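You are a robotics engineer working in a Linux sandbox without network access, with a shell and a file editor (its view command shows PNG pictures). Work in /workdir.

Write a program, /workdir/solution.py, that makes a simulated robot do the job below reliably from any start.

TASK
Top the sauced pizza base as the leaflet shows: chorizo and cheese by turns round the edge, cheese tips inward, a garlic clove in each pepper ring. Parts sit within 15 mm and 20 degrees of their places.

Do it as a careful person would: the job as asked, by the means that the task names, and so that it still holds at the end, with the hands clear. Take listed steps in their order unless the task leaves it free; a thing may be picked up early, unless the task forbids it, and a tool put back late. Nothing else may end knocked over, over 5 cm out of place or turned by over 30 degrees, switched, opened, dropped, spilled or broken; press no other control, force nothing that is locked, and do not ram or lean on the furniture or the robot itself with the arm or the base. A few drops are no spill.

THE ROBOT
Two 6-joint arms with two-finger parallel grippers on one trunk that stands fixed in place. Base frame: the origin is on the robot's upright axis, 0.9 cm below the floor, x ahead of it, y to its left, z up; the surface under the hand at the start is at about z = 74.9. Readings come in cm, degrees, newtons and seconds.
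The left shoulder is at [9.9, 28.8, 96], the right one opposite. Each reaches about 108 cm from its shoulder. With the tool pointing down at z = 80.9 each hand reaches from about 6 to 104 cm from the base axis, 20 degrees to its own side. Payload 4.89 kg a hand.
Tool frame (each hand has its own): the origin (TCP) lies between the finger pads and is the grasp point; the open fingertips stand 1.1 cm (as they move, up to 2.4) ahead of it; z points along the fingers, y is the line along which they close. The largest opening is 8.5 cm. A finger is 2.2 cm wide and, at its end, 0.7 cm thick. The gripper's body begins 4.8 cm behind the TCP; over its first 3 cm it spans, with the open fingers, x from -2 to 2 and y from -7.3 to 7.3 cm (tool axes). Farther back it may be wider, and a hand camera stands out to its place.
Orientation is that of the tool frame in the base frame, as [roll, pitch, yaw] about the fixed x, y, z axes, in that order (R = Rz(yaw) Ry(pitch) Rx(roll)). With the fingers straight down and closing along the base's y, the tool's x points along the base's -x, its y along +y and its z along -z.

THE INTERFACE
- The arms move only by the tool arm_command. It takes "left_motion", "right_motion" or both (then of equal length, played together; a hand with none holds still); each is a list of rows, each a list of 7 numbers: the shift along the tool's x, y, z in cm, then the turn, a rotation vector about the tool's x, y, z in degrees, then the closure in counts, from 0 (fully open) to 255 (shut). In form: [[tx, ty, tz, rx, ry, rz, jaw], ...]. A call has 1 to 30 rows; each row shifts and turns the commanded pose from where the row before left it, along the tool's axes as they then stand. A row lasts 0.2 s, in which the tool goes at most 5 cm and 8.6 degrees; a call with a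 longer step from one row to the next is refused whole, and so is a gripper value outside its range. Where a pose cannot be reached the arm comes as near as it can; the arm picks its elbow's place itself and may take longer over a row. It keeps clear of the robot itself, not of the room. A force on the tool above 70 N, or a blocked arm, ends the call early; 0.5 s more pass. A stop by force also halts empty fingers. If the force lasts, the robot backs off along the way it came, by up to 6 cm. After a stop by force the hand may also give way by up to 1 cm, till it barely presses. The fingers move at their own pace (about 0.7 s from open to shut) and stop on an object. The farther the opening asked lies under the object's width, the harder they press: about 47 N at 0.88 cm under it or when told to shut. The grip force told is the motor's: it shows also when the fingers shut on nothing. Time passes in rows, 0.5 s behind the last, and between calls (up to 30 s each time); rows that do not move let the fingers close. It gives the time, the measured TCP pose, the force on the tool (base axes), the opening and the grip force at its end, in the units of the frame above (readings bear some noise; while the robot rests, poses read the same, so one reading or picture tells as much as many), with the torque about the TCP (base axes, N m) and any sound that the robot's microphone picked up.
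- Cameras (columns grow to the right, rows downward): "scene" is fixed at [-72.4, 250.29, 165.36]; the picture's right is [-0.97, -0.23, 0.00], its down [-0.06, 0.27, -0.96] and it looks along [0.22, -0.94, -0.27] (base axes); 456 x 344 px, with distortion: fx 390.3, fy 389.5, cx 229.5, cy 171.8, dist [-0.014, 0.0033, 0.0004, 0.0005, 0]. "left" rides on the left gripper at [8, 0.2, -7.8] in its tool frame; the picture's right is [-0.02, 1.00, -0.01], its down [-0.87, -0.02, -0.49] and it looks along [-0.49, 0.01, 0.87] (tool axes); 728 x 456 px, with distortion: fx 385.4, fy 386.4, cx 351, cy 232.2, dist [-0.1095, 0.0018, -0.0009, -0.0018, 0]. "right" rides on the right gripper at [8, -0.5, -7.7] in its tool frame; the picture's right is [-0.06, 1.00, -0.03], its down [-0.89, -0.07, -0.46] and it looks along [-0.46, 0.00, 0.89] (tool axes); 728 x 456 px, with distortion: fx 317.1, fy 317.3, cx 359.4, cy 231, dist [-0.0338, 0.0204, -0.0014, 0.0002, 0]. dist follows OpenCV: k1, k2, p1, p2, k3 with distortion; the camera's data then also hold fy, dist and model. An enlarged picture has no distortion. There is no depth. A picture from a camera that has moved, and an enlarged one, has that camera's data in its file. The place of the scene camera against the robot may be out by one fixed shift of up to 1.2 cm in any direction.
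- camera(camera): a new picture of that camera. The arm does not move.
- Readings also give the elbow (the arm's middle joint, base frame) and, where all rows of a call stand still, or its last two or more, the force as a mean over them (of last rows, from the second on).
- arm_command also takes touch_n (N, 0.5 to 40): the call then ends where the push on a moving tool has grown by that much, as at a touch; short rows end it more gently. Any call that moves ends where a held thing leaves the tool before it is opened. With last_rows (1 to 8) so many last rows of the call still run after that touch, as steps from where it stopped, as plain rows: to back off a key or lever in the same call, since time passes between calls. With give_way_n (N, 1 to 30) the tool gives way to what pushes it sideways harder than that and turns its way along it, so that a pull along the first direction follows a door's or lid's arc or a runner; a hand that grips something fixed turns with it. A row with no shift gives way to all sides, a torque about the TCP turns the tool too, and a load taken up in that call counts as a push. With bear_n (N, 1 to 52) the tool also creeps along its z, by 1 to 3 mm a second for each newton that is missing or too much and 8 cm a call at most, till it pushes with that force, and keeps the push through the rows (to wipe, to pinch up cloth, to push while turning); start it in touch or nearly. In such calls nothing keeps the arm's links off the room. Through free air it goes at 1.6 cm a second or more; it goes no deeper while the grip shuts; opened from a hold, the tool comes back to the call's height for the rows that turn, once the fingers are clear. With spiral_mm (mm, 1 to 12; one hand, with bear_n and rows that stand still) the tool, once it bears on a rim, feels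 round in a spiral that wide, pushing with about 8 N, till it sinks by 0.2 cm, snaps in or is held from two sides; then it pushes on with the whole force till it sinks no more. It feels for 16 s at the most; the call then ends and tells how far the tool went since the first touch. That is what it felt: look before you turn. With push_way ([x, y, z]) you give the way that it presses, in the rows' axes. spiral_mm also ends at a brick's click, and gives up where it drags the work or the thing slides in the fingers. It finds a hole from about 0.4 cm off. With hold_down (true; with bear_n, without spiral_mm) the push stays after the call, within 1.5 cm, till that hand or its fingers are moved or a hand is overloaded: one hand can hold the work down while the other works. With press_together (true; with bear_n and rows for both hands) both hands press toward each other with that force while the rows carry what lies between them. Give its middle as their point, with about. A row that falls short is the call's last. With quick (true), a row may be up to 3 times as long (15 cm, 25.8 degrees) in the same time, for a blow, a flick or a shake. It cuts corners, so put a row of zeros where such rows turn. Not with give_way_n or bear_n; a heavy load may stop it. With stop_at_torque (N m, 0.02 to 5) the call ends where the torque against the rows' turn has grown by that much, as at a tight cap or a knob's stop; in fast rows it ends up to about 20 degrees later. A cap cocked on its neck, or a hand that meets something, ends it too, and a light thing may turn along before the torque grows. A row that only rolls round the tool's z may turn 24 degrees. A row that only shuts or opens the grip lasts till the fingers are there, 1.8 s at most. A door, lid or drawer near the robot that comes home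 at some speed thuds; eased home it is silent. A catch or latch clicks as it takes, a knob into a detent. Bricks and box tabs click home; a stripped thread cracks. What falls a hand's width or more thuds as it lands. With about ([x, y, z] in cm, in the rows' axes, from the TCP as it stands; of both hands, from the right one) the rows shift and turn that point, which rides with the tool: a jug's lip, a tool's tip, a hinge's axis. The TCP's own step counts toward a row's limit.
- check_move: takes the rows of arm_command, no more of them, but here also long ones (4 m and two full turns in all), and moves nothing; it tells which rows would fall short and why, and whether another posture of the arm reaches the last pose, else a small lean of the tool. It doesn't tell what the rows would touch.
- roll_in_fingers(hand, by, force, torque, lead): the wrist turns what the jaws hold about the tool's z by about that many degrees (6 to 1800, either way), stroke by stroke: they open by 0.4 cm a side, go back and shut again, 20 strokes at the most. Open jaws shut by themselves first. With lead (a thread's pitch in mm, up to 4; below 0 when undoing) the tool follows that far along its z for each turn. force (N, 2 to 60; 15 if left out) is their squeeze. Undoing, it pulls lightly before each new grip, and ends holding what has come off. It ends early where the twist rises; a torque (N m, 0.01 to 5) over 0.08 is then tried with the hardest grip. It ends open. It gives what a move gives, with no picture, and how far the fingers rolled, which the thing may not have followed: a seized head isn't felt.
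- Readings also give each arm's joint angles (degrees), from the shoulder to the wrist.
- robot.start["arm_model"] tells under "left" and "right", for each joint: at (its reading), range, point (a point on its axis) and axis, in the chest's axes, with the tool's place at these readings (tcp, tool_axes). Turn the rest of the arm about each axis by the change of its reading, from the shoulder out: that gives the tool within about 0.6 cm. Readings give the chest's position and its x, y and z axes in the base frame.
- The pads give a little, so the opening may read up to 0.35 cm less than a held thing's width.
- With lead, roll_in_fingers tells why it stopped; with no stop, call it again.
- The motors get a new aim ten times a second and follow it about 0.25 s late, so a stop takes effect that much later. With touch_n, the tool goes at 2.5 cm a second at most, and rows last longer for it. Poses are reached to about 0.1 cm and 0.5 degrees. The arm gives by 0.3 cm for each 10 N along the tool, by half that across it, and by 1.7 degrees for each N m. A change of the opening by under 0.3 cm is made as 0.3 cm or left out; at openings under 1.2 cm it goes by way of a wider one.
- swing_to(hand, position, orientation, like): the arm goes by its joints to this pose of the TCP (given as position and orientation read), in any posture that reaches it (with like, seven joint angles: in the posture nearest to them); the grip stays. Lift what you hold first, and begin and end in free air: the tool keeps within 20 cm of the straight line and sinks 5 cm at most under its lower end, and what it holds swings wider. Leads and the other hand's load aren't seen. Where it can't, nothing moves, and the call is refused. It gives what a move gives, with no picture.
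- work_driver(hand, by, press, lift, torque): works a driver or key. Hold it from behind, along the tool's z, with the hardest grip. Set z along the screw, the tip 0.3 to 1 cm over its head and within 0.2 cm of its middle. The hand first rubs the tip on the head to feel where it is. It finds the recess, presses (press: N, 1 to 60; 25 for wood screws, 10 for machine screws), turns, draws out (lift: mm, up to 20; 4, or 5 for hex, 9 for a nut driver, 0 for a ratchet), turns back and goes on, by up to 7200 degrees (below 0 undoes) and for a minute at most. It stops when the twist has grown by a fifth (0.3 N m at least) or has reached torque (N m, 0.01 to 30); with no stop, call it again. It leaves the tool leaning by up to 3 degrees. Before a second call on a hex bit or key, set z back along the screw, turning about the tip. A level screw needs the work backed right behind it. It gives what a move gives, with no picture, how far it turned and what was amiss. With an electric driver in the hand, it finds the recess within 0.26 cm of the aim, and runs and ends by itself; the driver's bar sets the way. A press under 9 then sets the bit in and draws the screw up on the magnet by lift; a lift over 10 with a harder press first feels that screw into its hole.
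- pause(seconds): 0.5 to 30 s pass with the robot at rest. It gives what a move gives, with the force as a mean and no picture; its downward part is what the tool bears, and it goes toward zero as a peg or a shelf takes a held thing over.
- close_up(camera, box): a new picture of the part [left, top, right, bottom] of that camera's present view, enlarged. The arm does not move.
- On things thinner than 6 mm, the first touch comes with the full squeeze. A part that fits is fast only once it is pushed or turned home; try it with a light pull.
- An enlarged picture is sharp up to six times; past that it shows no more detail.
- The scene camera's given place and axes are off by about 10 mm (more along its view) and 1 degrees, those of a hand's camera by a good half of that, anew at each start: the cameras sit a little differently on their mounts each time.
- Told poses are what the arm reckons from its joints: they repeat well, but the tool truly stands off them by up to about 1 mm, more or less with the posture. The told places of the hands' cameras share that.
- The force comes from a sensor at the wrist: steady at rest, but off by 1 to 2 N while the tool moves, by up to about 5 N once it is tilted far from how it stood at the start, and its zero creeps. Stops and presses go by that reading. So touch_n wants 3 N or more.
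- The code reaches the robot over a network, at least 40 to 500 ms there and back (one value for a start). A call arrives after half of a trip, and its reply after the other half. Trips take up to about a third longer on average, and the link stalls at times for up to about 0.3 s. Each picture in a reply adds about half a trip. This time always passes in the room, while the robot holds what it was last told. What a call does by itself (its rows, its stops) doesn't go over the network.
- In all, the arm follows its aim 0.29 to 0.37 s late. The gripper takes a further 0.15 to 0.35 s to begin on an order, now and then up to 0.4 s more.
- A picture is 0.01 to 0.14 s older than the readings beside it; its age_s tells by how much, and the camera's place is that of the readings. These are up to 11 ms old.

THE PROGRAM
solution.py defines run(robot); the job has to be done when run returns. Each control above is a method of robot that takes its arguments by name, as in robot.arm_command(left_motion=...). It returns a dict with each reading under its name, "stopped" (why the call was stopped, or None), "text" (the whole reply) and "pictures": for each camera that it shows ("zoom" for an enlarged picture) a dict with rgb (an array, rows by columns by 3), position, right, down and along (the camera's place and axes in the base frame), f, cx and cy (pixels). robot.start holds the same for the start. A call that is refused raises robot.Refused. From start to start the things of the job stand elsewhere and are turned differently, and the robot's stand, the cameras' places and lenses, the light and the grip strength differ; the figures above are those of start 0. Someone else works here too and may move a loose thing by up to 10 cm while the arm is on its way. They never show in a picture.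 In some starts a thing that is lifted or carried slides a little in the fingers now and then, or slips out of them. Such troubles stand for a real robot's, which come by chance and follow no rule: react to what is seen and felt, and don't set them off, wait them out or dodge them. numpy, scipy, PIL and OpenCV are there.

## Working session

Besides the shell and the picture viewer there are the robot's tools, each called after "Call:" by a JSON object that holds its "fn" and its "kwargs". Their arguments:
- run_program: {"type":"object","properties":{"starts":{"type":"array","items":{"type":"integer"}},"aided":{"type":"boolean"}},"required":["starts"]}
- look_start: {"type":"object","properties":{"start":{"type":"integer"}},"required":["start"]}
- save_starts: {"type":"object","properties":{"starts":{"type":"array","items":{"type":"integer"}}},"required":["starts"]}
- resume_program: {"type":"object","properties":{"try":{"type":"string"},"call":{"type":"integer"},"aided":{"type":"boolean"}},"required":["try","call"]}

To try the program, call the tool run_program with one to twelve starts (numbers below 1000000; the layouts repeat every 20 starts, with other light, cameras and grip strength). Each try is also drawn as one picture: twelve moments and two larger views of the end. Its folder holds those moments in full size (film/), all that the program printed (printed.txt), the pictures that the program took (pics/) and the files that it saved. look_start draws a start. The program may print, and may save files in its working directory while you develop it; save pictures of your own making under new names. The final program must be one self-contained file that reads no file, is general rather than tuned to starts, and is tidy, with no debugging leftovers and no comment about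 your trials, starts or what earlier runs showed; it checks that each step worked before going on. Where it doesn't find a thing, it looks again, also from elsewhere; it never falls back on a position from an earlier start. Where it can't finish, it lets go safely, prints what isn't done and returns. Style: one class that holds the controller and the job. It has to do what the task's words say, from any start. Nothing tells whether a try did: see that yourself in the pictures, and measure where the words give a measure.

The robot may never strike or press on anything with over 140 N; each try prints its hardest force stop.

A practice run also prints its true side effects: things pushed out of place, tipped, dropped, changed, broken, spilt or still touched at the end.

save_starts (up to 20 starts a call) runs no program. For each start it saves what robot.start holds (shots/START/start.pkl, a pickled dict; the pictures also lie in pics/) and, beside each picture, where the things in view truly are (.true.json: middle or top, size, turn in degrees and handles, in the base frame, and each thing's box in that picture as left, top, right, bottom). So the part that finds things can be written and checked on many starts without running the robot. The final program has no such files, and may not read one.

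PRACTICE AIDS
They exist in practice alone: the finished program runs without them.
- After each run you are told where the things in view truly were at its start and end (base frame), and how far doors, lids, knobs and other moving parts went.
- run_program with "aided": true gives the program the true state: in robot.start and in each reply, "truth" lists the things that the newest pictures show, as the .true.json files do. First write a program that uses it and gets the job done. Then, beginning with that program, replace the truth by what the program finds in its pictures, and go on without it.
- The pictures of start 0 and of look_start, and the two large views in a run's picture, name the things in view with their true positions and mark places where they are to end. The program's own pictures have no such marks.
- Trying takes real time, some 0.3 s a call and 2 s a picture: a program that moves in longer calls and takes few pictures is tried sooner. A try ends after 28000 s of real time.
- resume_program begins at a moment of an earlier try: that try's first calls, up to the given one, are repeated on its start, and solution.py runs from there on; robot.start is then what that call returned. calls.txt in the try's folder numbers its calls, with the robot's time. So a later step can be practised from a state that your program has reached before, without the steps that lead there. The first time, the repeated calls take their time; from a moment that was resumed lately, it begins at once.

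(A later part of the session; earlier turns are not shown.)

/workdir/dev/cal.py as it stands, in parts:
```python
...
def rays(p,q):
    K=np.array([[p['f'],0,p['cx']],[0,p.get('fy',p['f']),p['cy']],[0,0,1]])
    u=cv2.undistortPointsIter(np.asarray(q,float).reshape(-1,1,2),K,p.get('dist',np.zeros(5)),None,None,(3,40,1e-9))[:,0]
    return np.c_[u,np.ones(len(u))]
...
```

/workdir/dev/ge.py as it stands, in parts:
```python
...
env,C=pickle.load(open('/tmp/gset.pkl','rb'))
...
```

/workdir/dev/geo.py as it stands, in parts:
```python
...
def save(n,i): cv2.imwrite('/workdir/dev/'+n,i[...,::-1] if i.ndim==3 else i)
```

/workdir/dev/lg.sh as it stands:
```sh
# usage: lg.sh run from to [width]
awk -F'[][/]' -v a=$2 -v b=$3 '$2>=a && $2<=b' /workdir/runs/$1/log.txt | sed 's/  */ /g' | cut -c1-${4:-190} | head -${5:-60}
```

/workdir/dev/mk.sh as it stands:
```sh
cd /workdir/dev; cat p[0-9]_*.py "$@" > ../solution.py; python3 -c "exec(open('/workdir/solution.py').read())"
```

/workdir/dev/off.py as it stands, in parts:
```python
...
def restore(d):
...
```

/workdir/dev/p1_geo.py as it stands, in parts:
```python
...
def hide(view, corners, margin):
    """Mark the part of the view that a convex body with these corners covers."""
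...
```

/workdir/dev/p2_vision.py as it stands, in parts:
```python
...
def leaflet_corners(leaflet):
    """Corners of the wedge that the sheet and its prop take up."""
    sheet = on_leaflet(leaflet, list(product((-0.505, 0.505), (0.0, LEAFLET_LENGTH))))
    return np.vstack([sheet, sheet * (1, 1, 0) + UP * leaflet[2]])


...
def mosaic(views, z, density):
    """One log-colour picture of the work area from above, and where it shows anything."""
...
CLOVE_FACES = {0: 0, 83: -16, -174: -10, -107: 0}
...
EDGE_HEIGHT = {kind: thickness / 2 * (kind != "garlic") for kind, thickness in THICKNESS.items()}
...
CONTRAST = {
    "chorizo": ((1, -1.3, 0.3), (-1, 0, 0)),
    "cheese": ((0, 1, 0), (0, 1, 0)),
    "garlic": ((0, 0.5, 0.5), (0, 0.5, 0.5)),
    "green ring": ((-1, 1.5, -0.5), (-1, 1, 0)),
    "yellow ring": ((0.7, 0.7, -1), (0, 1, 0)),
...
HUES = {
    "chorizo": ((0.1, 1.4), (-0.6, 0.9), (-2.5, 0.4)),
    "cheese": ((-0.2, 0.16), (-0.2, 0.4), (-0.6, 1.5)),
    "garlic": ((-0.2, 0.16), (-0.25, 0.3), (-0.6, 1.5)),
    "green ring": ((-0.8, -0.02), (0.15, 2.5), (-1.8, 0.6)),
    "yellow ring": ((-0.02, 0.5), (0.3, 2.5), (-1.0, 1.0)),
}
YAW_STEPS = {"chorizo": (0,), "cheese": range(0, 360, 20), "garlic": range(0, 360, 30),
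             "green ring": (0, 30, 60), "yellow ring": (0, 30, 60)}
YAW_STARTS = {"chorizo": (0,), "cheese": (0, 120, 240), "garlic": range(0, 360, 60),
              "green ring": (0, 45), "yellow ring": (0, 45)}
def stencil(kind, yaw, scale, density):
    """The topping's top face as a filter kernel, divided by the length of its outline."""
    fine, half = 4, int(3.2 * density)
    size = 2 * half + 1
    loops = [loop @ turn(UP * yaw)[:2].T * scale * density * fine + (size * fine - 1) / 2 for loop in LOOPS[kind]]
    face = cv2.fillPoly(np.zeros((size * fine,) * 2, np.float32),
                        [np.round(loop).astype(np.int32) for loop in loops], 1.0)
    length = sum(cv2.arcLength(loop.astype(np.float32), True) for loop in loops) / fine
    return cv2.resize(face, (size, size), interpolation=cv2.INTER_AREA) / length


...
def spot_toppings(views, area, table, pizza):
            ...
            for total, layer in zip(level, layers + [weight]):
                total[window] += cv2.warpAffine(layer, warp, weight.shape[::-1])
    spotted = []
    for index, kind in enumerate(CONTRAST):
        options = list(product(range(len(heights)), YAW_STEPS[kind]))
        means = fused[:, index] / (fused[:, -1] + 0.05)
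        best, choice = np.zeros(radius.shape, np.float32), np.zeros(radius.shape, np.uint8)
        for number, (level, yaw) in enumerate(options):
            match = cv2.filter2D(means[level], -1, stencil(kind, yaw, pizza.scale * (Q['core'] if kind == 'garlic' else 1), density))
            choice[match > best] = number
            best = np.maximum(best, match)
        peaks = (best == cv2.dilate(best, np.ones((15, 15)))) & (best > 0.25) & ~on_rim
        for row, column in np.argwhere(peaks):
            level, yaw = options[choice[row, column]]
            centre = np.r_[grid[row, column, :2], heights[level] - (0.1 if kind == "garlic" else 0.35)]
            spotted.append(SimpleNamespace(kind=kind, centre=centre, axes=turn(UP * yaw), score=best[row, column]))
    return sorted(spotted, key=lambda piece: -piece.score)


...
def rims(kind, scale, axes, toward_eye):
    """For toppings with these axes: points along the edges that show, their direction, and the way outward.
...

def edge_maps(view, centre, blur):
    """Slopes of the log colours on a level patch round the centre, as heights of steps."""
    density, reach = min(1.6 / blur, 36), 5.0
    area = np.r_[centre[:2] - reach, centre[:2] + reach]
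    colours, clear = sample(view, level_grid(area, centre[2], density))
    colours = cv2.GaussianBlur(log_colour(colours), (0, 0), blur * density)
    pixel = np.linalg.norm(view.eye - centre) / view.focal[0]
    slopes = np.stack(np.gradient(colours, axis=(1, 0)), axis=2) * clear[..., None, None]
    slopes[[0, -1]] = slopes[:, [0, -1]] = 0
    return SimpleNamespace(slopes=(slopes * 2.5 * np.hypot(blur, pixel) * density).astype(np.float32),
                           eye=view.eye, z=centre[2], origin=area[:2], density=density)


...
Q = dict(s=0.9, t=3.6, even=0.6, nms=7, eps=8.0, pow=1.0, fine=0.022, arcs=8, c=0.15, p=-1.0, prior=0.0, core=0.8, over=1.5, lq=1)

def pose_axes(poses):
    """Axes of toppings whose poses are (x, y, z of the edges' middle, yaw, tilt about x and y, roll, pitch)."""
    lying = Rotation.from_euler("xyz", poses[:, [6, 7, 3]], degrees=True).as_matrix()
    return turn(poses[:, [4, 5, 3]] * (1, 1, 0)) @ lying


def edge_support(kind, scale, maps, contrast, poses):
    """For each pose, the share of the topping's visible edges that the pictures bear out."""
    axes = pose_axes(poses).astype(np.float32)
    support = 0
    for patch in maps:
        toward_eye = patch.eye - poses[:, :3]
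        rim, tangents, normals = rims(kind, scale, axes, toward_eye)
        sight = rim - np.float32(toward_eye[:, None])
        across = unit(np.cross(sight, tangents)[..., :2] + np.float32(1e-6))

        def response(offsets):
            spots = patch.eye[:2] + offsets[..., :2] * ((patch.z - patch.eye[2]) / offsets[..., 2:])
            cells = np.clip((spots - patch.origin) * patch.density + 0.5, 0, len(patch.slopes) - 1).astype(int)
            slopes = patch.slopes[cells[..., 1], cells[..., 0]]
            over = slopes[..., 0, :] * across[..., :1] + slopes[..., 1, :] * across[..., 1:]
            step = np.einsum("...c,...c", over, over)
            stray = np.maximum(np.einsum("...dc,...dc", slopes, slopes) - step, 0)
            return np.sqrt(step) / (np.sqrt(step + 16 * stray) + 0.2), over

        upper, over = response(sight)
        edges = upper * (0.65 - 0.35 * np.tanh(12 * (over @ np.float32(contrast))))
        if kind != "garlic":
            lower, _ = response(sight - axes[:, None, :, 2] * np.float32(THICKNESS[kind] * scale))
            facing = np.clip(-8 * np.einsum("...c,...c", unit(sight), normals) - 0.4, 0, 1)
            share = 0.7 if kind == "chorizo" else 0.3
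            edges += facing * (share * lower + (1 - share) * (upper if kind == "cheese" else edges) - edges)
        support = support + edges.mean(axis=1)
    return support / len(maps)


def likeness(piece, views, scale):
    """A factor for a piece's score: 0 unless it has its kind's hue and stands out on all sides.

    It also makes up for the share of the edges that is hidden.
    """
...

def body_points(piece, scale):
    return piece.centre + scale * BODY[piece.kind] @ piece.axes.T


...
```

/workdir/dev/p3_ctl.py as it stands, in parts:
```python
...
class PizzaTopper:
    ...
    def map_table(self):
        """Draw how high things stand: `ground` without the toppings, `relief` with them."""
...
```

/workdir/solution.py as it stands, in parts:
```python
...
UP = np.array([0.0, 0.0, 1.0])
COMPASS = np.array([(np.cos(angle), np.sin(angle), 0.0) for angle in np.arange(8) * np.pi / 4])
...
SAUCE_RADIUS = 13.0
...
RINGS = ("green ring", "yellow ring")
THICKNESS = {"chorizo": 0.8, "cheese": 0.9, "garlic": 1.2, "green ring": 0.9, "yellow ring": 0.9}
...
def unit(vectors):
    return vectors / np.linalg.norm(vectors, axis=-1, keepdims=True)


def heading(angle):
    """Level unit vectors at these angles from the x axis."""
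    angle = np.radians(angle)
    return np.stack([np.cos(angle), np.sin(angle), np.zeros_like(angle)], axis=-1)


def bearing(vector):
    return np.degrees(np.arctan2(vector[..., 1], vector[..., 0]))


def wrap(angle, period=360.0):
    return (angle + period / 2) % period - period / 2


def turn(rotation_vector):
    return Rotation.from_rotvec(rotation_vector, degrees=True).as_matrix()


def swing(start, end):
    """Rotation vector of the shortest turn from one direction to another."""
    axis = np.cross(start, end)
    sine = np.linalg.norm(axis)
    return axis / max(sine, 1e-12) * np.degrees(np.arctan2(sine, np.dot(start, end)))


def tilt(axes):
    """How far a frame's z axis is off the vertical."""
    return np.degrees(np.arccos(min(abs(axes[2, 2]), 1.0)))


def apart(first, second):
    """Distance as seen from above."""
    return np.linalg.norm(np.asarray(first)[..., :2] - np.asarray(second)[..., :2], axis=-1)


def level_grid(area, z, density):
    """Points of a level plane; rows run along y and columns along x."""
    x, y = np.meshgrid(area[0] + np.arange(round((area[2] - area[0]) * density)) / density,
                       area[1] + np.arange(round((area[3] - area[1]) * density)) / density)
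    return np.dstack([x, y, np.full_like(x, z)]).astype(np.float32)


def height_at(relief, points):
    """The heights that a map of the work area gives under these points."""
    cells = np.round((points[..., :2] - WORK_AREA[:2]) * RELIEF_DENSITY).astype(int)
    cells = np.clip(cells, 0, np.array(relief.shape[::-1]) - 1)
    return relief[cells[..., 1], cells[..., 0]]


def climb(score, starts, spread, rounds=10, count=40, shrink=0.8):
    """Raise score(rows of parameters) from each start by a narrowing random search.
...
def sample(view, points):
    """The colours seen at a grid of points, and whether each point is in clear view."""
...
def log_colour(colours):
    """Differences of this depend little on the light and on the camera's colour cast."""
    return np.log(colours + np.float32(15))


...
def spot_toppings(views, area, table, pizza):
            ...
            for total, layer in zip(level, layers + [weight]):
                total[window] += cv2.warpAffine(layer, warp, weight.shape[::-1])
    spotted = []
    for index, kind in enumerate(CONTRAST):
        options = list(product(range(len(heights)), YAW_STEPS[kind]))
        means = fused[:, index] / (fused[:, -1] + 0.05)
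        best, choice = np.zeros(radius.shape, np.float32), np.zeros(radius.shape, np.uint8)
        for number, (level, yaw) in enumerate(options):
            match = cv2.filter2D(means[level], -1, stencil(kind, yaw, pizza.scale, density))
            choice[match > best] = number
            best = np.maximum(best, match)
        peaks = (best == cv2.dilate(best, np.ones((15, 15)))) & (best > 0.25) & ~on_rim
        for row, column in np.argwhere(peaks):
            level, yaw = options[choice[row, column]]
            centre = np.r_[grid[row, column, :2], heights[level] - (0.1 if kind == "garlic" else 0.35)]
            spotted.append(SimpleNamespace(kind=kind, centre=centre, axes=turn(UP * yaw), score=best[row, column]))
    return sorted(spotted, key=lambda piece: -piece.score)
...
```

```bash
cd /workdir/dev; python3 - <<'E'
s=open('p2_vision.py').read()
s=s.replace("stencil(kind, yaw, pizza.scale * (Q['core'] if kind == 'garlic' else 1), density))","stencil(kind, yaw, pizza.scale, density))")
s=s.replace('''    """The topping's top face as a filter kernel, divided by the length of its outline."""
    fine, half = 4, int(3.2 * density)
''','''    """The topping's top face, or a clove's bright back, as a filter kernel, divided by its outline's length."""
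    scale *= 0.76 if kind == "garlic" else 1.0
    fine, half = 4, int(3.2 * density)
''')
a=s.index("def edge_maps"); b=s.index("def body_points")
s=s[:a]+'''def pose_axes(poses):
    """Axes of toppings whose poses are (x, y, z of the edges' middle, yaw, tilt about x and y, roll, pitch)."""
    lying = Rotation.from_euler("xyz", poses[:, [6, 7, 3]], degrees=True).as_matrix()
    return turn(poses[:, [4, 5, 3]] * (1, 1, 0)) @ lying


def level_patch(view, centre, reach, density):
    """The view's log colours on a level square round the centre."""
    area = np.r_[centre[:2] - reach, centre[:2] + reach]
    colours, clear = sample(view, level_grid(area, centre[2], density))
    return SimpleNamespace(colours=log_colour(colours), clear=clear, eye=view.eye,
                           z=centre[2], origin=area[:2], density=density)


def patch_cells(patch, rays):
    """Rows and columns at which rays from the patch's eye meet it."""
    spots = patch.eye[:2] + rays[..., :2] * ((patch.z - patch.eye[2]) / rays[..., 2:])
    cells = np.clip((spots - patch.origin) * patch.density + 0.5, 0, min(patch.clear.shape) - 1).astype(int)
    return cells[..., 1], cells[..., 0]


def slope_maps(view, centre, blurs):
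    """For each blur, a patch with the slopes of its colours, as heights of steps."""
    pixel = np.linalg.norm(view.eye - centre) / view.focal[0]
    for blur in blurs:
        patch = level_patch(view, centre, 5.0, min(1.6 / blur, 36))
        colours = cv2.GaussianBlur(patch.colours, (0, 0), blur * patch.density)
        slopes = np.stack(np.gradient(colours, axis=(1, 0)), axis=2) * patch.clear[..., None, None]
        slopes[[0, -1]] = slopes[:, [0, -1]] = 0
        yield patch, np.float32(slopes * 2.5 * np.hypot(blur, pixel) * patch.density)


def slice_support(kind, contrast, scale, poses, axes, patch, slopes):
    """For each pose, the share of a flat topping's visible edges that the picture bears out."""
    toward_eye = patch.eye - poses[:, :3]
    rim, tangents, normals = rims(kind, scale, axes, toward_eye)
    sight = rim - np.float32(toward_eye[:, None])
    across = unit(np.cross(sight, tangents)[..., :2] + np.float32(1e-6))

    def response(rays):
        slope = slopes[patch_cells(patch, rays)]
        over = slope[..., 0, :] * across[..., :1] + slope[..., 1, :] * across[..., 1:]
        step = np.einsum("...c,...c", over, over)
        stray = np.maximum(np.einsum("...dc,...dc", slope, slope) - step, 0)
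        return np.sqrt(step) / (np.sqrt(step + 16 * stray) + 0.2), over

    upper, over = response(sight)
    edges = upper * (0.65 - 0.35 * np.tanh(12 * (over @ np.float32(contrast))))
    lower, _ = response(sight - axes[:, None, :, 2] * np.float32(THICKNESS[kind] * scale))
    facing = np.clip(-8 * np.einsum("...c,...c", unit(sight), normals) - 0.4, 0, 1)
    share = 0.7 if kind == "chorizo" else 0.3
    return (edges + facing * (share * lower + (1 - share) * (upper if kind == "cheese" else edges) - edges)).mean(axis=1)


@lru_cache(maxsize=None)
def line_filters():
    """For each direction, a filter for thin lines and one for sharp steps; both ignore soft shading."""
    y, x = np.mgrid[-9:10, -9:10]
    filters = []
    for (cosine, sine, _), power in product(heading(np.arange(LINE_DIRECTIONS) * 180 / LINE_DIRECTIONS), (0, 1)):
        across, along = x * cosine + y * sine, y * cosine - x * sine
        bells = [np.exp(-(across / width) ** 2 / 2 - (along / 3.6) ** 2 / 2) for width in (0.9, 1.8)]
        sharp, soft = (bell * across ** power / (bell * across ** (2 * power)).sum() for bell in bells)
        filters.append(np.float32((sharp - soft) / np.linalg.norm(sharp - soft) * (0.6, 1.0)[power]))
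    return filters


def line_maps(view, centre, blurs):
    """For each blur, a patch with how surely a sharp edge, however faint, runs in each direction."""
    patch = level_patch(view, centre, 3.0, min(1.5 * view.focal[0] / np.linalg.norm(view.eye - centre), 36))
    grey = patch.colours @ np.float32([0.1, 0.6, 0.3])
    energy = np.array([cv2.filter2D(grey, -1, kernel) ** 2 for kernel in line_filters()])
    energy = energy[::2] + energy[1::2]
    peak = cv2.dilate(energy.max(axis=0), cv2.getStructuringElement(cv2.MORPH_ELLIPSE, (7, 7)))
    lines = patch.clear * energy / (peak + 8 * np.median(energy) + 1e-6)
    for blur in blurs:
        yield patch, np.array([cv2.GaussianBlur(line, (0, 0), 0.75 * blur * patch.density) for line in lines])


def clove_support(scale, poses, axes, patch, lines):
    """For each pose, how well the picture bears out a clove's silhouette; its weakest arcs count most."""
    toward_eye = patch.eye - poses[:, :3]
    rim, tangents, _ = rims("garlic", scale, axes, toward_eye)
    sight = rim - np.float32(toward_eye[:, None])
    direction = np.round(bearing(np.cross(sight, tangents)) * LINE_DIRECTIONS / 180).astype(int) % LINE_DIRECTIONS
    arcs = lines[(direction, *patch_cells(patch, sight))].reshape(len(poses), 8, -1).mean(axis=2)
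    return 0.9 * (1 / (1 / (arcs + 0.15)).mean(axis=1) - 0.15)


def likeness(piece, views, scale, faint=0.07):
    """A factor for a piece's score: 0 unless it has its kind's hue and stands out on all sides.

    Edges as `faint` as given halve it. It also makes up for the share of the edges that is hidden.
    """
    kind, hues, steps, shown = piece.kind, [], [], []
    middle = piece.centre + piece.axes[:, 2] * EDGE_HEIGHT[kind] * scale
    for view in views:
        (rim,), _, (outward,) = rims(kind, scale, piece.axes[None], (view.eye - middle)[None])
        face = rim - 0.17 * outward if kind in RINGS else 0.55 * rim
        crossings = rim + outward * np.linspace(-0.25, 0.625, 8)[:, None, None]
        colours, clear = sample(view, middle + np.vstack([[face, rim], crossings]))
        shown.append(clear[1].mean())
        if shown[-1] > 0.15:
            colours = log_colour(colours[:, clear[1]]) - view.grey
            hues.append(np.median(colours[0], axis=0))
            steps.append(np.percentile(np.ptp(colours[2:], axis=0).max(axis=1), 15))
    if not hues:
        return 0.0
    red, green, blue = np.mean(hues, axis=0)
    slacks = ZOOM_HUE_SLACK * (views[0].camera == "zoom")
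    for hue, (low, high), slack in zip((red - green, green - blue, green), HUES[kind], slacks):
        if not low - slack < hue < high + slack:
            return 0.0
    return np.mean(steps) / (np.mean(steps) + faint) / max(np.mean(shown), 0.5)


def fit_topping(guess, views, pizza, ground, search):
    """Refine a topping's pose against its edges in the views.

    The search is "quick", "thorough", or "level", which keeps the height and the tilt.
    How far a clove has rolled off its proper face is given apart from its axes; it takes two views to tell.
    """
    kind, scale, clove = guess.kind, pizza.scale, guess.kind == "garlic"
    rise = EDGE_HEIGHT[kind] * scale
    top = guess.centre + guess.axes[:, 2] * rise
    levels = height_at(ground, guess.centre + 0.8 * COMPASS) + THICKNESS[kind] * scale / 2 + rise
    contrast = CONTRAST[kind][int(apart(top, pizza.centre) < SAUCE_RADIUS * scale)]
    make_maps, support = (line_maps, clove_support) if clove else (slope_maps, partial(slice_support, kind, contrast))
    stages = list(zip(*[make_maps(view, top, (0.1,) if search == "quick" else (0.14, 0.07, 0.03)) for view in views]))
    spread = np.r_[0.2, 0.2, 0.3, 10, (4, 4) if clove else (9, 9), 0, 0]
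    slant = swing(UP, guess.axes[:, 2])
    yaw = bearing(turn(-slant) @ guess.axes[:, 0])
    if search == "level":
        spread[[2, 4, 5]] = 0
        stances = [(top + shift, slant) for shift in [0, *(0.45 * COMPASS[::2])]]
    else:
        stances = [(top, slant), (np.r_[top[:2], levels.max()], np.zeros(3))]

    def plausible(maps, poses):
        axes = np.float32(pose_axes(poses))
        return (np.mean([support(scale, poses, axes, *edges) for edges in maps], axis=0)
                - 0.0008 * np.minimum(np.hypot(poses[:, 4], poses[:, 5]), 40 if clove else 10)
                - 0.3 * np.maximum(levels.min() - 0.2 - poses[:, 2], 0)
                - 0.08 * (clove and len(views) == 1) * (abs(wrap(poses[:, 3] - yaw)) > 30))

    def settle(poses):
        for maps, keep, share in zip(stages, (None, 8, 4), (1, 0.6, 0.25)):
            distinct = [pose for index, pose in enumerate(poses)
                        if not any((abs(pose - other) <= spread * 0.6).all() for other in poses[:index])]
            poses, scores = climb(partial(plausible, maps), distinct[:keep], spread * share, 12, shrink=0.87)
        return scores[0], poses[0]

    rolls = CLOVE_FACES if clove and len(views) > 1 and search != "quick" else [guess.roll]
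    results = [settle([np.r_[place, yaw + extra, lean[:2], roll, CLOVE_FACES[roll]]
                       for (place, lean), extra in product(stances, YAW_STARTS[kind])]) for roll in rolls]
    if search == "thorough" and not clove:
        first = results[0][1]
        results.append(settle([
            np.r_[first[:2] + shift * np.cross(axis, UP)[:2], levels.min() + angle / 60,
                  first[3] + extra, angle * axis[:2], 0, 0]
            for angle, axis, shift, extra in product((24, 44), COMPASS, (-0.2, 0.2), YAW_STARTS[kind])]))
    score, pose = max(results, key=lambda result: result[0])
    level = levels[abs(levels - pose[2]).argmin()]
    if np.hypot(*pose[4:6]) < (15 if clove else 9) and abs(pose[2] - level) < 0.33:
        pose[[2, 4, 5]] = level, 0, 0
    axes, unrolled = pose_axes(np.array([pose, np.r_[pose[:6], 0, 0]]))
    piece = topping(kind, pose[:3] - axes[:, 2] * rise, axes, roll=round(pose[6]))
    piece.raw, piece.all = score, results  #DEV
    piece.score, piece.axes = score * likeness(piece, views, scale, 0.003 if clove else 0.07), unrolled
    return piece


def topping(kind, centre, axes, roll=0, **more):
    return SimpleNamespace(kind=kind, centre=centre, axes=axes, roll=roll, **more)


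'''+s[b:]
s=s.replace("spotted.append(SimpleNamespace(kind=kind, centre=centre, axes=turn(UP * yaw), score=best[row, column]))","spotted.append(topping(kind, centre, turn(UP * yaw), score=best[row, column]))")
s=s.replace('''YAW_STEPS = {''','''ZOOM_HUE_SLACK = np.array([0.15, 0.15, 1.0])
LINE_DIRECTIONS = 16
YAW_STEPS = {''')
open('p2_vision.py','w').write(s)
s=open('off.py').read(); s+="\nQ={}\n"; open('off.py','w').write(s)
s=open('ge.py').read(); s=s.replace("c=C[i]\n","c=C[i]; c['g'].roll=0\n"); open('ge.py','w').write(s)
E
echo 'cd /workdir/dev; cat p[0-9]_*.py "$@" | grep -v "#DEV" > ../solution.py; python3 -c "exec(open('"'"'/workdir/solution.py'"'"').read())"' > mk.sh
time python3 ge.py
```

```text
('thorough', 2) 171 bad 0 pos [0.08 0.17] yaw [0.61 1.84] roll [0. 0.] raw [0.38 0.42 0.47] score [0.37 0.42 0.47]
('level', 1) 145 bad 2 pos [0.1  0.23] yaw [0.75 3.5 ] roll [0. 0.] raw [0.09 0.14 0.46] score [0.18 0.24 0.45]
('level', 2) 39 bad 0 pos [0.1  0.19] yaw [1.3  3.48] roll [0. 0.] raw [0.46 0.51 0.57] score [0.45 0.51 0.57]
rolled 168:-174/0.47 107:-107/0.43 107:-107/0.38 107:-107/0.36 83:83/0.38 83:83/0.42 83:83/0.48 83:83/0.35 83:83/0.17 83:83/0.37 83:83/0.39 83:83/0.36 83:83/0.35 83:83/0.39 167:-174/0.49 107:-107/0.37
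unknown [0.1  0.11 0.11 0.12 0.12 0.12 0.12 0.12 0.13 0.13 0.13 0.13 0.13 0.13 0.13 0.13 0.13 0.13 0.13 0.14 0.14 0.14 0.14 0.14 0.14 0.14 0.14 0.14 0.14 0.14 0.14 0.14 0.14 0.14 0.15 0.15 0.15 0.15 0.15
 0.15 0.15 0.16 0.16 0.16 0.16 0.16 0.16 0.16 0.16 0.16 0.16 0.16 0.16 0.16 0.16 0.17 0.17 0.17 0.18 0.18 0.2  0.2  0.22 0.25 0.27 0.43 0.44 0.45 0.48 0.49 0.5  0.52 0.53]
real	1m49.419s
user	3m30.161s
sys	0m3.498s
```

View /workdir/dev/t.png

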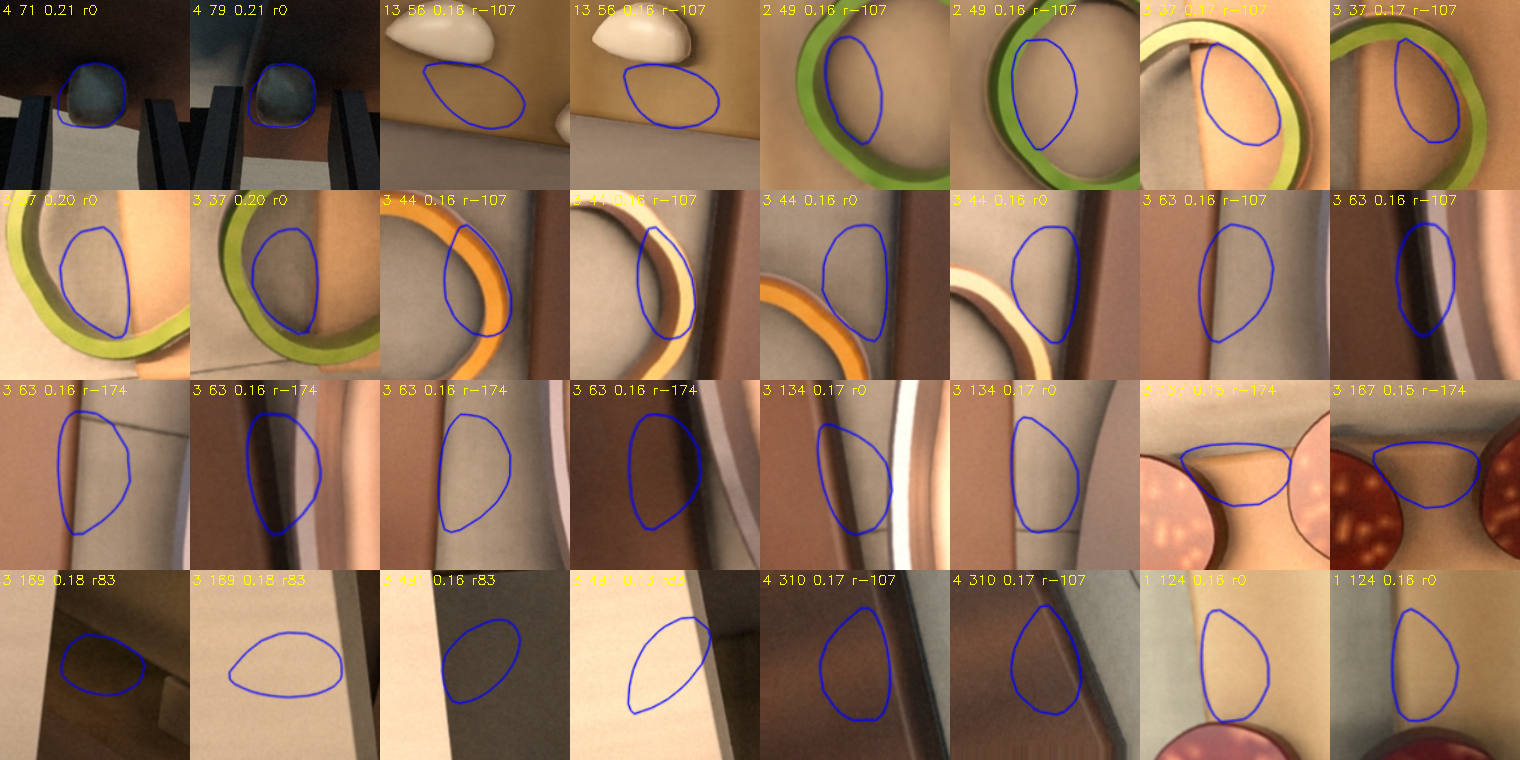

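```bash
cd /workdir/dev; sh lg.sh 018_start16 230 345 170 70
```

```text
[232/92] fit thorough 2 garlic (97.6 38.7 74.2) d (0.04 0.01 0.00) yaw -122 (3) tilt 0 score 0.47 roll -8 true-me (0.04 0.01 0.04) yaw -1 tilt 0
[232/92] PLAN garlic left to REST cost 162 grasp 59 dir 0 w 2.34 rooms 0.65 0.90 leans 30 30 t 2.3
[234/93] fit level 1 garlic (97.7 38.7 74.2) d (0.09 0.03 0.00) yaw -122 (0) tilt 0 score 0.43 roll -1 true-me (-0.06 -0.02 0.04) yaw -1 tilt 0
[237/94] fit level 1 garlic (97.4 38.9 74.2) d (-0.15 0.21 0.00) yaw 94 (-144) tilt 0 score 0.26 roll 2 true-me (0.18 -0.19 0.04) yaw 143 tilt 0
[237/94] !! doubt garlic
[242/96] fit thorough 2 garlic (97.5 38.7 74.2) d (-0.05 -0.01 0.00) yaw -122 (0) tilt 0 score 0.46 roll -4 true-me (0.09 0.02 0.04) yaw -1 tilt 0
[242/96] PLAN garlic left to REST cost 162 grasp 59 dir 0 w 2.34 rooms 0.65 0.90 leans 30 30 t 2.6
[245/96] lower left 0.10 (-1.4 0.8 2.7)
[248/97] fit level 1 garlic (97.9 38.3 78.7) d (0.40 -0.36 0.00) yaw 169 (-69) tilt 0 score 0.20 roll -147 true-me (-0.41 0.30 -4.54) yaw 67 tilt 0
[248/97] holds False F 0.1
[248/97] !! lost garlic (97.1 38.9 81.0)
[255/99] fit thorough 2 garlic (97.5 38.7 74.2) d (0.01 -0.01 0.00) yaw -120 (2) tilt 0 score 0.46 roll -5 true-me (-0.03 -0.07 0.04) yaw -3 tilt 0
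[255/99] PLAN garlic left to REST cost 202 grasp 59 dir 0 w 2.34 rooms 0.65 0.90 leans 30 30 t 2.6
[261/100] fit level 1 garlic (98.2 38.2 78.7) d (0.68 -0.47 0.00) yaw 2 (122) tilt 0 score 0.24 roll -13 true-me (-0.70 0.40 -4.49) yaw -124 tilt 0
[261/100] holds True F 0.0
[263/101] fit level 1 garlic (51.7 7.4 78.7) d (-0.18 -0.14 0.00) yaw -37 (83) tilt 0 score 0.13 roll -1 
[263/101] holds False F 0.2
[263/101] !! lost garlic (51.5 7.8 81.0)
[263/101] !! search
[296/117] STOCK cho(51,31)0.75 cho(47,43)0.72 che(84,-28)0.71 cho(84,32)0.71 cho(65,45)0.71 cho(86,41)0.66 cho(58,30)0.57 gar(97,39)0.55 che(82,-36)0.54 yel(74,10)0.23 ch
[301/119] fit thorough 2 garlic (97.5 38.6 74.2) d (-0.02 0.02 0.00) yaw -121 (6) tilt 0 score 0.46 roll -0 true-me (0.03 -0.01 0.04) yaw -1 tilt 0
[301/119] PLAN garlic left to REST cost 202 grasp 59 dir 0 w 2.34 rooms 0.65 0.90 leans 30 30 t 2.3
[304/119] lower left 0.08 (-1.3 0.4 2.4)
[307/120] fit level 1 garlic (97.9 38.3 78.7) d (0.49 -0.29 0.00) yaw 168 (-72) tilt 0 score 0.12 roll -74 true-me (-0.41 0.12 -4.53) yaw 70 tilt 0
[307/120] holds False F 0.1
[307/120] !! lost garlic (97.0 38.8 81.0)
[314/122] fit thorough 2 garlic (97.4 38.5 74.2) d (-0.03 -0.15 0.00) yaw -118 (3) tilt 0 score 0.45 roll -0 true-me (0.06 0.04 0.04) yaw -3 tilt 0
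[314/122] PLAN garlic left to REST cost 261 grasp 59 dir 0 w 2.34 rooms 0.30 0.90 leans 30 30 t 2.6
[316/123] fit level 1 garlic (97.6 38.5 74.2) d (0.16 0.06 0.00) yaw -120 (-3) tilt 0 score 0.42 roll -2 true-me (-0.11 -0.02 0.04) yaw -1 tilt 0
[319/124] fit level 1 garlic (97.3 38.7 74.2) d (-0.10 0.28 0.00) yaw 118 (-124) tilt 0 score 0.26 roll 8 true-me (0.16 -0.24 0.04) yaw 121 tilt 0
[319/124] !! doubt garlic
[324/126] fit thorough 2 garlic (97.5 38.5 74.2) d (0.05 0.02 0.00) yaw -119 (-1) tilt 0 score 0.45 roll 1 true-me (0.00 0.01 0.04) yaw -2 tilt 0
[324/126] PLAN garlic left to REST cost 248 grasp 59 dir 0 w 2.34 rooms 0.45 0.90 leans 30 30 t 2.6
[330/127] fit level 1 garlic (98.4 38.1 78.6) d (1.01 -0.42 0.00) yaw 170 (-71) tilt 0 score 0.13 roll -76 true-me (-0.93 0.37 -4.42) yaw 70 tilt 0
[330/127] holds False F 0.1
[330/127] !! lost garlic (97.0 38.8 80.9)
[331/127] STOP stopped in row 19 (left hand): the force on the tool changed by as much as was asked; the commanded pose now lies on the row's line, as far 
[331/127] lower left 0.04 (-0.9 0.4 3.0)
[337/129] fit thorough 2 garlic (97.5 38.5 74.2) d (0.02 -0.01 0.00) yaw -117 (2) tilt 0 score 0.47 roll -4 true-me (-0.01 0.02 0.04) yaw -2 tilt 0
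[337/129] PLAN garlic left to REST cost 301 grasp 59 dir 0 w 2.34 rooms 0.30 0.90 leans 30 30 t 3.0
[341/129] gap ask 2.05 got 2.04 F 0.7
[343/130] fit level 1 garlic (98.9 37.7 78.7) d (1.35 -0.68 0.00) yaw -6 (110) tilt 0 score 0.35 roll -21 true-me (-1.33 0.65 -4.45) yaw -105 tilt 0
[343/130] holds False F 0.1
[343/130] !! lost garlic (97.1 38.6 80.9)
[344/130] lower left 0.10 (-0.9 0.4 2.2)
```

```bash
cd /workdir/dev; cat t21.py; grep -n "PLAN\|noplan" ../runs/018_start16/log.txt | cut -c1-130 | tail -32; grep -B3 "gap ask" ../runs/018_start1/log.txt | grep -A3 "PLAN garlic" | cut -c1-150 | head -30; ls ../runs/018_start16 ../runs/018_start16/film
```

```text
from off import *
def one(d):
    s=restore(d); s.boards=s.boards[:2]; places=s.places; setgrey(s); s.places=places; P=[]
    if not s.places:
        s.places=[SimpleNamespace(kind=k,radius=r,angle=a,piece=None) for k,r,a in [(RINGS[i%2],4.67,90.*i) for i in range(4)]+[('garlic',4.67,90.*i) for i in range(4)]+[(('chorizo','cheese')[i%2],10.4,30.*i) for i in range(12)]]
    for p in s.places: p.piece=None
    for t in pieces(s):
        g=SimpleNamespace(kind=NAME[t['name']],centre=np.array(t['centre']),axes=turn(UP*t['yaw']),score=.5,roll=0)
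        if t['tilt']>5: g=fit_topping(g,near(s,t),s.pizza,s.ground,'thorough')
        else: g.centre[2]=s.table+1.2*(g.centre[2]>s.table+1.1)+THICKNESS[g.kind]*s.pizza.scale/2
        P.append(g)
    s.loose=list(P); out=[d[-3:]+' k%.2f'%s.pizza.scale]; tm=0
    for kind in RINGS+('garlic','chorizo','cheese'):
        out.append('|'+kind[:3])
        for p in [p for p in P if p.kind==kind]:
            s.loose=[q for q in s.loose if q is not p]; s.map_table()
            for _ in range(2):
                t=time.time(); pl=s.plan_transfer(p); tm=max(tm,time.time()-t)
                if pl is None: out.append('NONE(%.0f,%.0f)'%tuple(p.centre[:2])); break
                if pl.cost>105:
                    ex=''
                    for nm,pose in (('pick',pl.pick),('put',pl.put)):
                        H=hand_points(round(pl.grasp.width+.15,2),.075); W=pose[0]+H@pose[1].T; dep=height_at(s.relief,W)-W[:,2]; i=dep.argmax()
                        ex+=' %s cost %.0f lean %.0f spare %.1f depth %.2f at tool %s world %s h %.1f;'%(nm,s.rate_hold(pl.hand,pose,pl.grasp.width)[0],tilt(pose[1]),s.posture(pl.hand,*above(pose)).spare,dep[i],H[i],W[i,:2],height_at(s.relief,W[i])-s.table) if nm=='pick' else ''
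                    print('   >>',d[-3:],kind,p.centre,'yaw %.0f tilt %.0f cost %.0f grasp %.0f'%(yawof(p),tilt(p.axes),pl.cost,pl.grasp.cost),ex)
                dr=bearing(pl.grasp.axes[:,1])%180
                out.append('%.0f'%pl.cost+('R(%.0f,%.0f)'%tuple(p.centre[:2]) if not pl.goal.place else '')+('d%.0f'%dr if kind=='cheese' and 5<dr<175 or kind=='garlic' and abs(dr-90)>5 else '')+('/%.0f/%.2f'%(tilt(pl.put[1]),pl.put_room) if kind in('garlic','cheese') and len(sys.argv)>1 else ''))
                p=pl.goal; p.roll=0
                if p.place: p.place.piece=p; break
    return ' '.join(out)+' t%.1f'%tm
for r in pmap(one,RUNS): print(r)
121:[301/119] PLAN garlic left to REST cost 202 grasp 59 dir 0 w 2.34 rooms 0.65 0.90 leans 30 30 t 2.3
127:[314/122] PLAN garlic left to REST cost 261 grasp 59 dir 0 w 2.34 rooms 0.30 0.90 leans 30 30 t 2.6
132:[324/126] PLAN garlic left to REST cost 248 grasp 59 dir 0 w 2.34 rooms 0.45 0.90 leans 30 30 t 2.6
139:[337/129] PLAN garlic left to REST cost 301 grasp 59 dir 0 w 2.34 rooms 0.30 0.90 leans 30 30 t 3.0
146:[351/132] PLAN garlic left to REST cost 358 grasp 89 dir 0 w 2.34 rooms 0.45 0.90 leans 30 30 t 2.5
151:[364/135] PLAN garlic left to REST cost 398 grasp 89 dir 0 w 2.34 rooms 0.45 0.90 leans 30 30 t 2.6
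159:[381/140] PLAN garlic left to REST cost 451 grasp 89 dir 0 w 2.34 rooms 0.30 0.90 leans 30 30 t 2.9
165:[394/143] PLAN garlic left to REST cost 491 grasp 89 dir 0 w 2.34 rooms 0.30 0.90 leans 30 30 t 2.5
170:[407/146] PLAN garlic left to REST cost 531 grasp 89 dir 0 w 2.34 rooms 0.30 0.90 leans 30 30 t 2.8
176:[420/149] PLAN garlic left to REST cost 571 grasp 89 dir 0 w 2.34 rooms 0.30 0.90 leans 30 30 t 2.5
181:[433/152] PLAN garlic left to REST cost 611 grasp 89 dir 0 w 2.34 rooms 0.30 0.90 leans 30 30 t 2.5
187:[446/155] PLAN garlic left to REST cost 651 grasp 89 dir 0 w 2.34 rooms 0.30 0.90 leans 30 30 t 2.6
202:[464/160] PLAN chorizo left to 300.0 cost 1 grasp 0 dir 60 w 3.32 rooms 1.30 1.30 leans 0 0 t 1.0
212:[484/168] PLAN chorizo left to 120.0 cost 1 grasp 0 dir 120 w 3.32 rooms 1.30 1.30 leans 0 0 t 1.3
222:[504/176] PLAN chorizo left to 0.0 cost 1 grasp 0 dir 75 w 3.31 rooms 1.30 1.30 leans 0 0 t 0.8
231:[523/183] PLAN chorizo left to 180.0 cost 2 grasp 0 dir 75 w 3.31 rooms 1.30 1.30 leans 0 0 t 0.9
241:[543/191] PLAN chorizo left to 240.0 cost 2 grasp 0 dir 90 w 3.32 rooms 1.30 1.30 leans 0 0 t 0.6
251:[563/199] PLAN chorizo left to 60.0 cost 3 grasp 0 dir 75 w 3.31 rooms 1.30 1.30 leans 0 0 t 0.4
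275:[587/208] PLAN cheese right to 270.0 cost 25 grasp 0 dir 0 w 3.54 rooms 1.30 0.30 leans 0 0 t 0.1
283:[605/214] PLAN cheese right to 210.0 cost 26 grasp 0 dir 0 w 3.54 rooms 1.30 0.30 leans 0 0 t 0.1
288:[615/218] PLAN cheese right to 210.0 cost 26 grasp 0 dir 0 w 3.54 rooms 1.30 0.30 leans 0 0 t 0.1
294:[631/222] PLAN cheese right to 90.0 cost 180 grasp 130 dir 90 w 2.72 rooms 0.45 0.45 leans 45 45 t 1.0
302:[646/227] PLAN cheese right to 90.0 cost 232 grasp 130 dir 105 w 2.71 rooms 0.30 0.45 leans 45 45 t 1.1
313:[694/249] PLAN cheese right to 150.0 cost 28 grasp 0 dir 0 w 3.54 rooms 1.30 0.30 leans 0 0 t 0.1
322:[712/255] PLAN cheese left to 30.0 cost 30 grasp 0 dir 0 w 3.54 rooms 1.30 0.30 leans 0 0 t 0.1
330:[732/261] PLAN cheese right to 90.0 cost 233 grasp 130 dir 90 w 2.72 rooms 0.30 0.45 leans 45 45 t 0.9
341:[780/283] PLAN cheese right to 90.0 cost 258 grasp 130 dir 105 w 2.71 rooms 0.15 0.45 leans 45 45 t 0.8
353:[828/305] PLAN cheese right to 90.0 cost 258 grasp 130 dir 105 w 2.71 rooms 0.15 0.45 leans 45 45 t 0.8
364:[876/327] PLAN cheese right to 90.0 cost 259 grasp 130 dir 90 w 2.72 rooms 0.15 0.45 leans 45 45 t 0.9
368:[882/330] PLAN cheese right to 90.0 cost 259 grasp 130 dir 90 w 2.72 rooms 0.15 0.45 leans 45 45 t 0.8
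377:[928/350] PLAN cheese right to 330.0 cost 31 grasp 2 dir 0 w 3.54 rooms 1.30 0.30 leans 15 15 t 0.0
383:[938/354] PLAN cheese right to 330.0 cost 31 grasp 2 dir 0 w 3.54 rooms 1.30 0.30 leans 15 15 t 0.0
[166/73] PLAN garlic left to 0.0 cost 34 grasp 9 dir 90 w 1.47 rooms 0.65 0.45 leans 30 30 t 0.1
[170/73]   gap ask 1.30 got 1.44 F 6.2
--
[196/83]   fit thorough 2 garlic (91.6 37.5 74.2) d (-0.02 -0.01 0.00) yaw 91 (-1) tilt 0 score 0.34 roll 80 true-me (-0.04 -0.11 0.10) yaw -0 tilt 83
--
[196/83] PLAN garlic left to REST cost 166 grasp 72 dir 0 w 2.56 rooms 0.30 1.30 leans 15 15 t 1.9
[200/83]   gap ask 2.39 got 2.48 F 2.9
--
[225/90] PLAN garlic right to REST cost 66 grasp 0 dir 90 w 1.47 rooms 0.65 1.30 leans 0 0 t 1.2
[227/91]   fit level 1 garlic (89.2 -19.5 74.2) d (0.02 0.14 0.00) yaw -179 (1) tilt 0 score 0.40 roll -39 true-me (-0.07 -0.03 0.00) yaw -6 tilt 0
[230/92]   fit level 1 garlic (89.2 -19.5 74.2) d (0.01 0.08 0.00) yaw -175 (5) tilt 0 score 0.42 roll -68 true-me (-0.06 0.03 0.00) yaw -10 tilt 0
[231/92]   gap ask 1.30 got 1.44 F 7.0
--
[304/122] PLAN garlic right to 270.0 cost 39 grasp 9 dir 90 w 1.47 rooms 0.65 0.45 leans 30 30 t 0.1
[308/122]   gap ask 1.30 got 1.44 F 8.9
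--
[534/222] PLAN chorizo left to 180.0 cost 0 grasp 0 dir 75 w 3.62 rooms 1.30 1.30 leans 0 0 t 0.7
../runs/018_start16:
calls.txt
data.pkl
film
film.png
log.txt
pics
printed.txt
solution.py

../runs/018_start16/film:
00_0s.png
01_56s.png
02_118s.png
03_236s.png
04_371s.png
05_574s.png
06_812s.png
07_1066s.png
08_1322s.png
09_1634s.png
10_2023s.png
11_2476s.png
```

```bash
cd /workdir/dev; cat > mos.py <<'E'
from off import *
s=restore('/workdir/runs/'+sys.argv[1]); I=range(12) if len(sys.argv)<3 else range(int(sys.argv[2]),int(sys.argv[3]))
V=[s.view(s.log[i]) for i in I]; s.map_table()
for v in V: hide(v,leaflet_corners(s.leaflet),.3)
p,seen=mosaic(V,s.table+1,8); im=((np.exp(p)-15)*seen[...,None]).clip(0,255).astype(np.uint8)
e=cv2.Canny(((s.relief-s.table).clip(0,3.5)*70).astype(np.uint8),30,60); im[e>0]=(0,255,255); im[s.relief>s.table+50]=(80,0,80)
save('t.png',np.ascontiguousarray(im[::-1,::-1].transpose(1,0,2))); print(s.leaflet,s.pizza)
E
python3 mos.py 018_start16 101 117
```

```text
[92.4  12.32 73.61  5.85 41.86] namespace(centre=array([73.75,  9.87, 74.77]), scale=np.float64(0.9079726204973984), yaw=np.float64(26.5))
```

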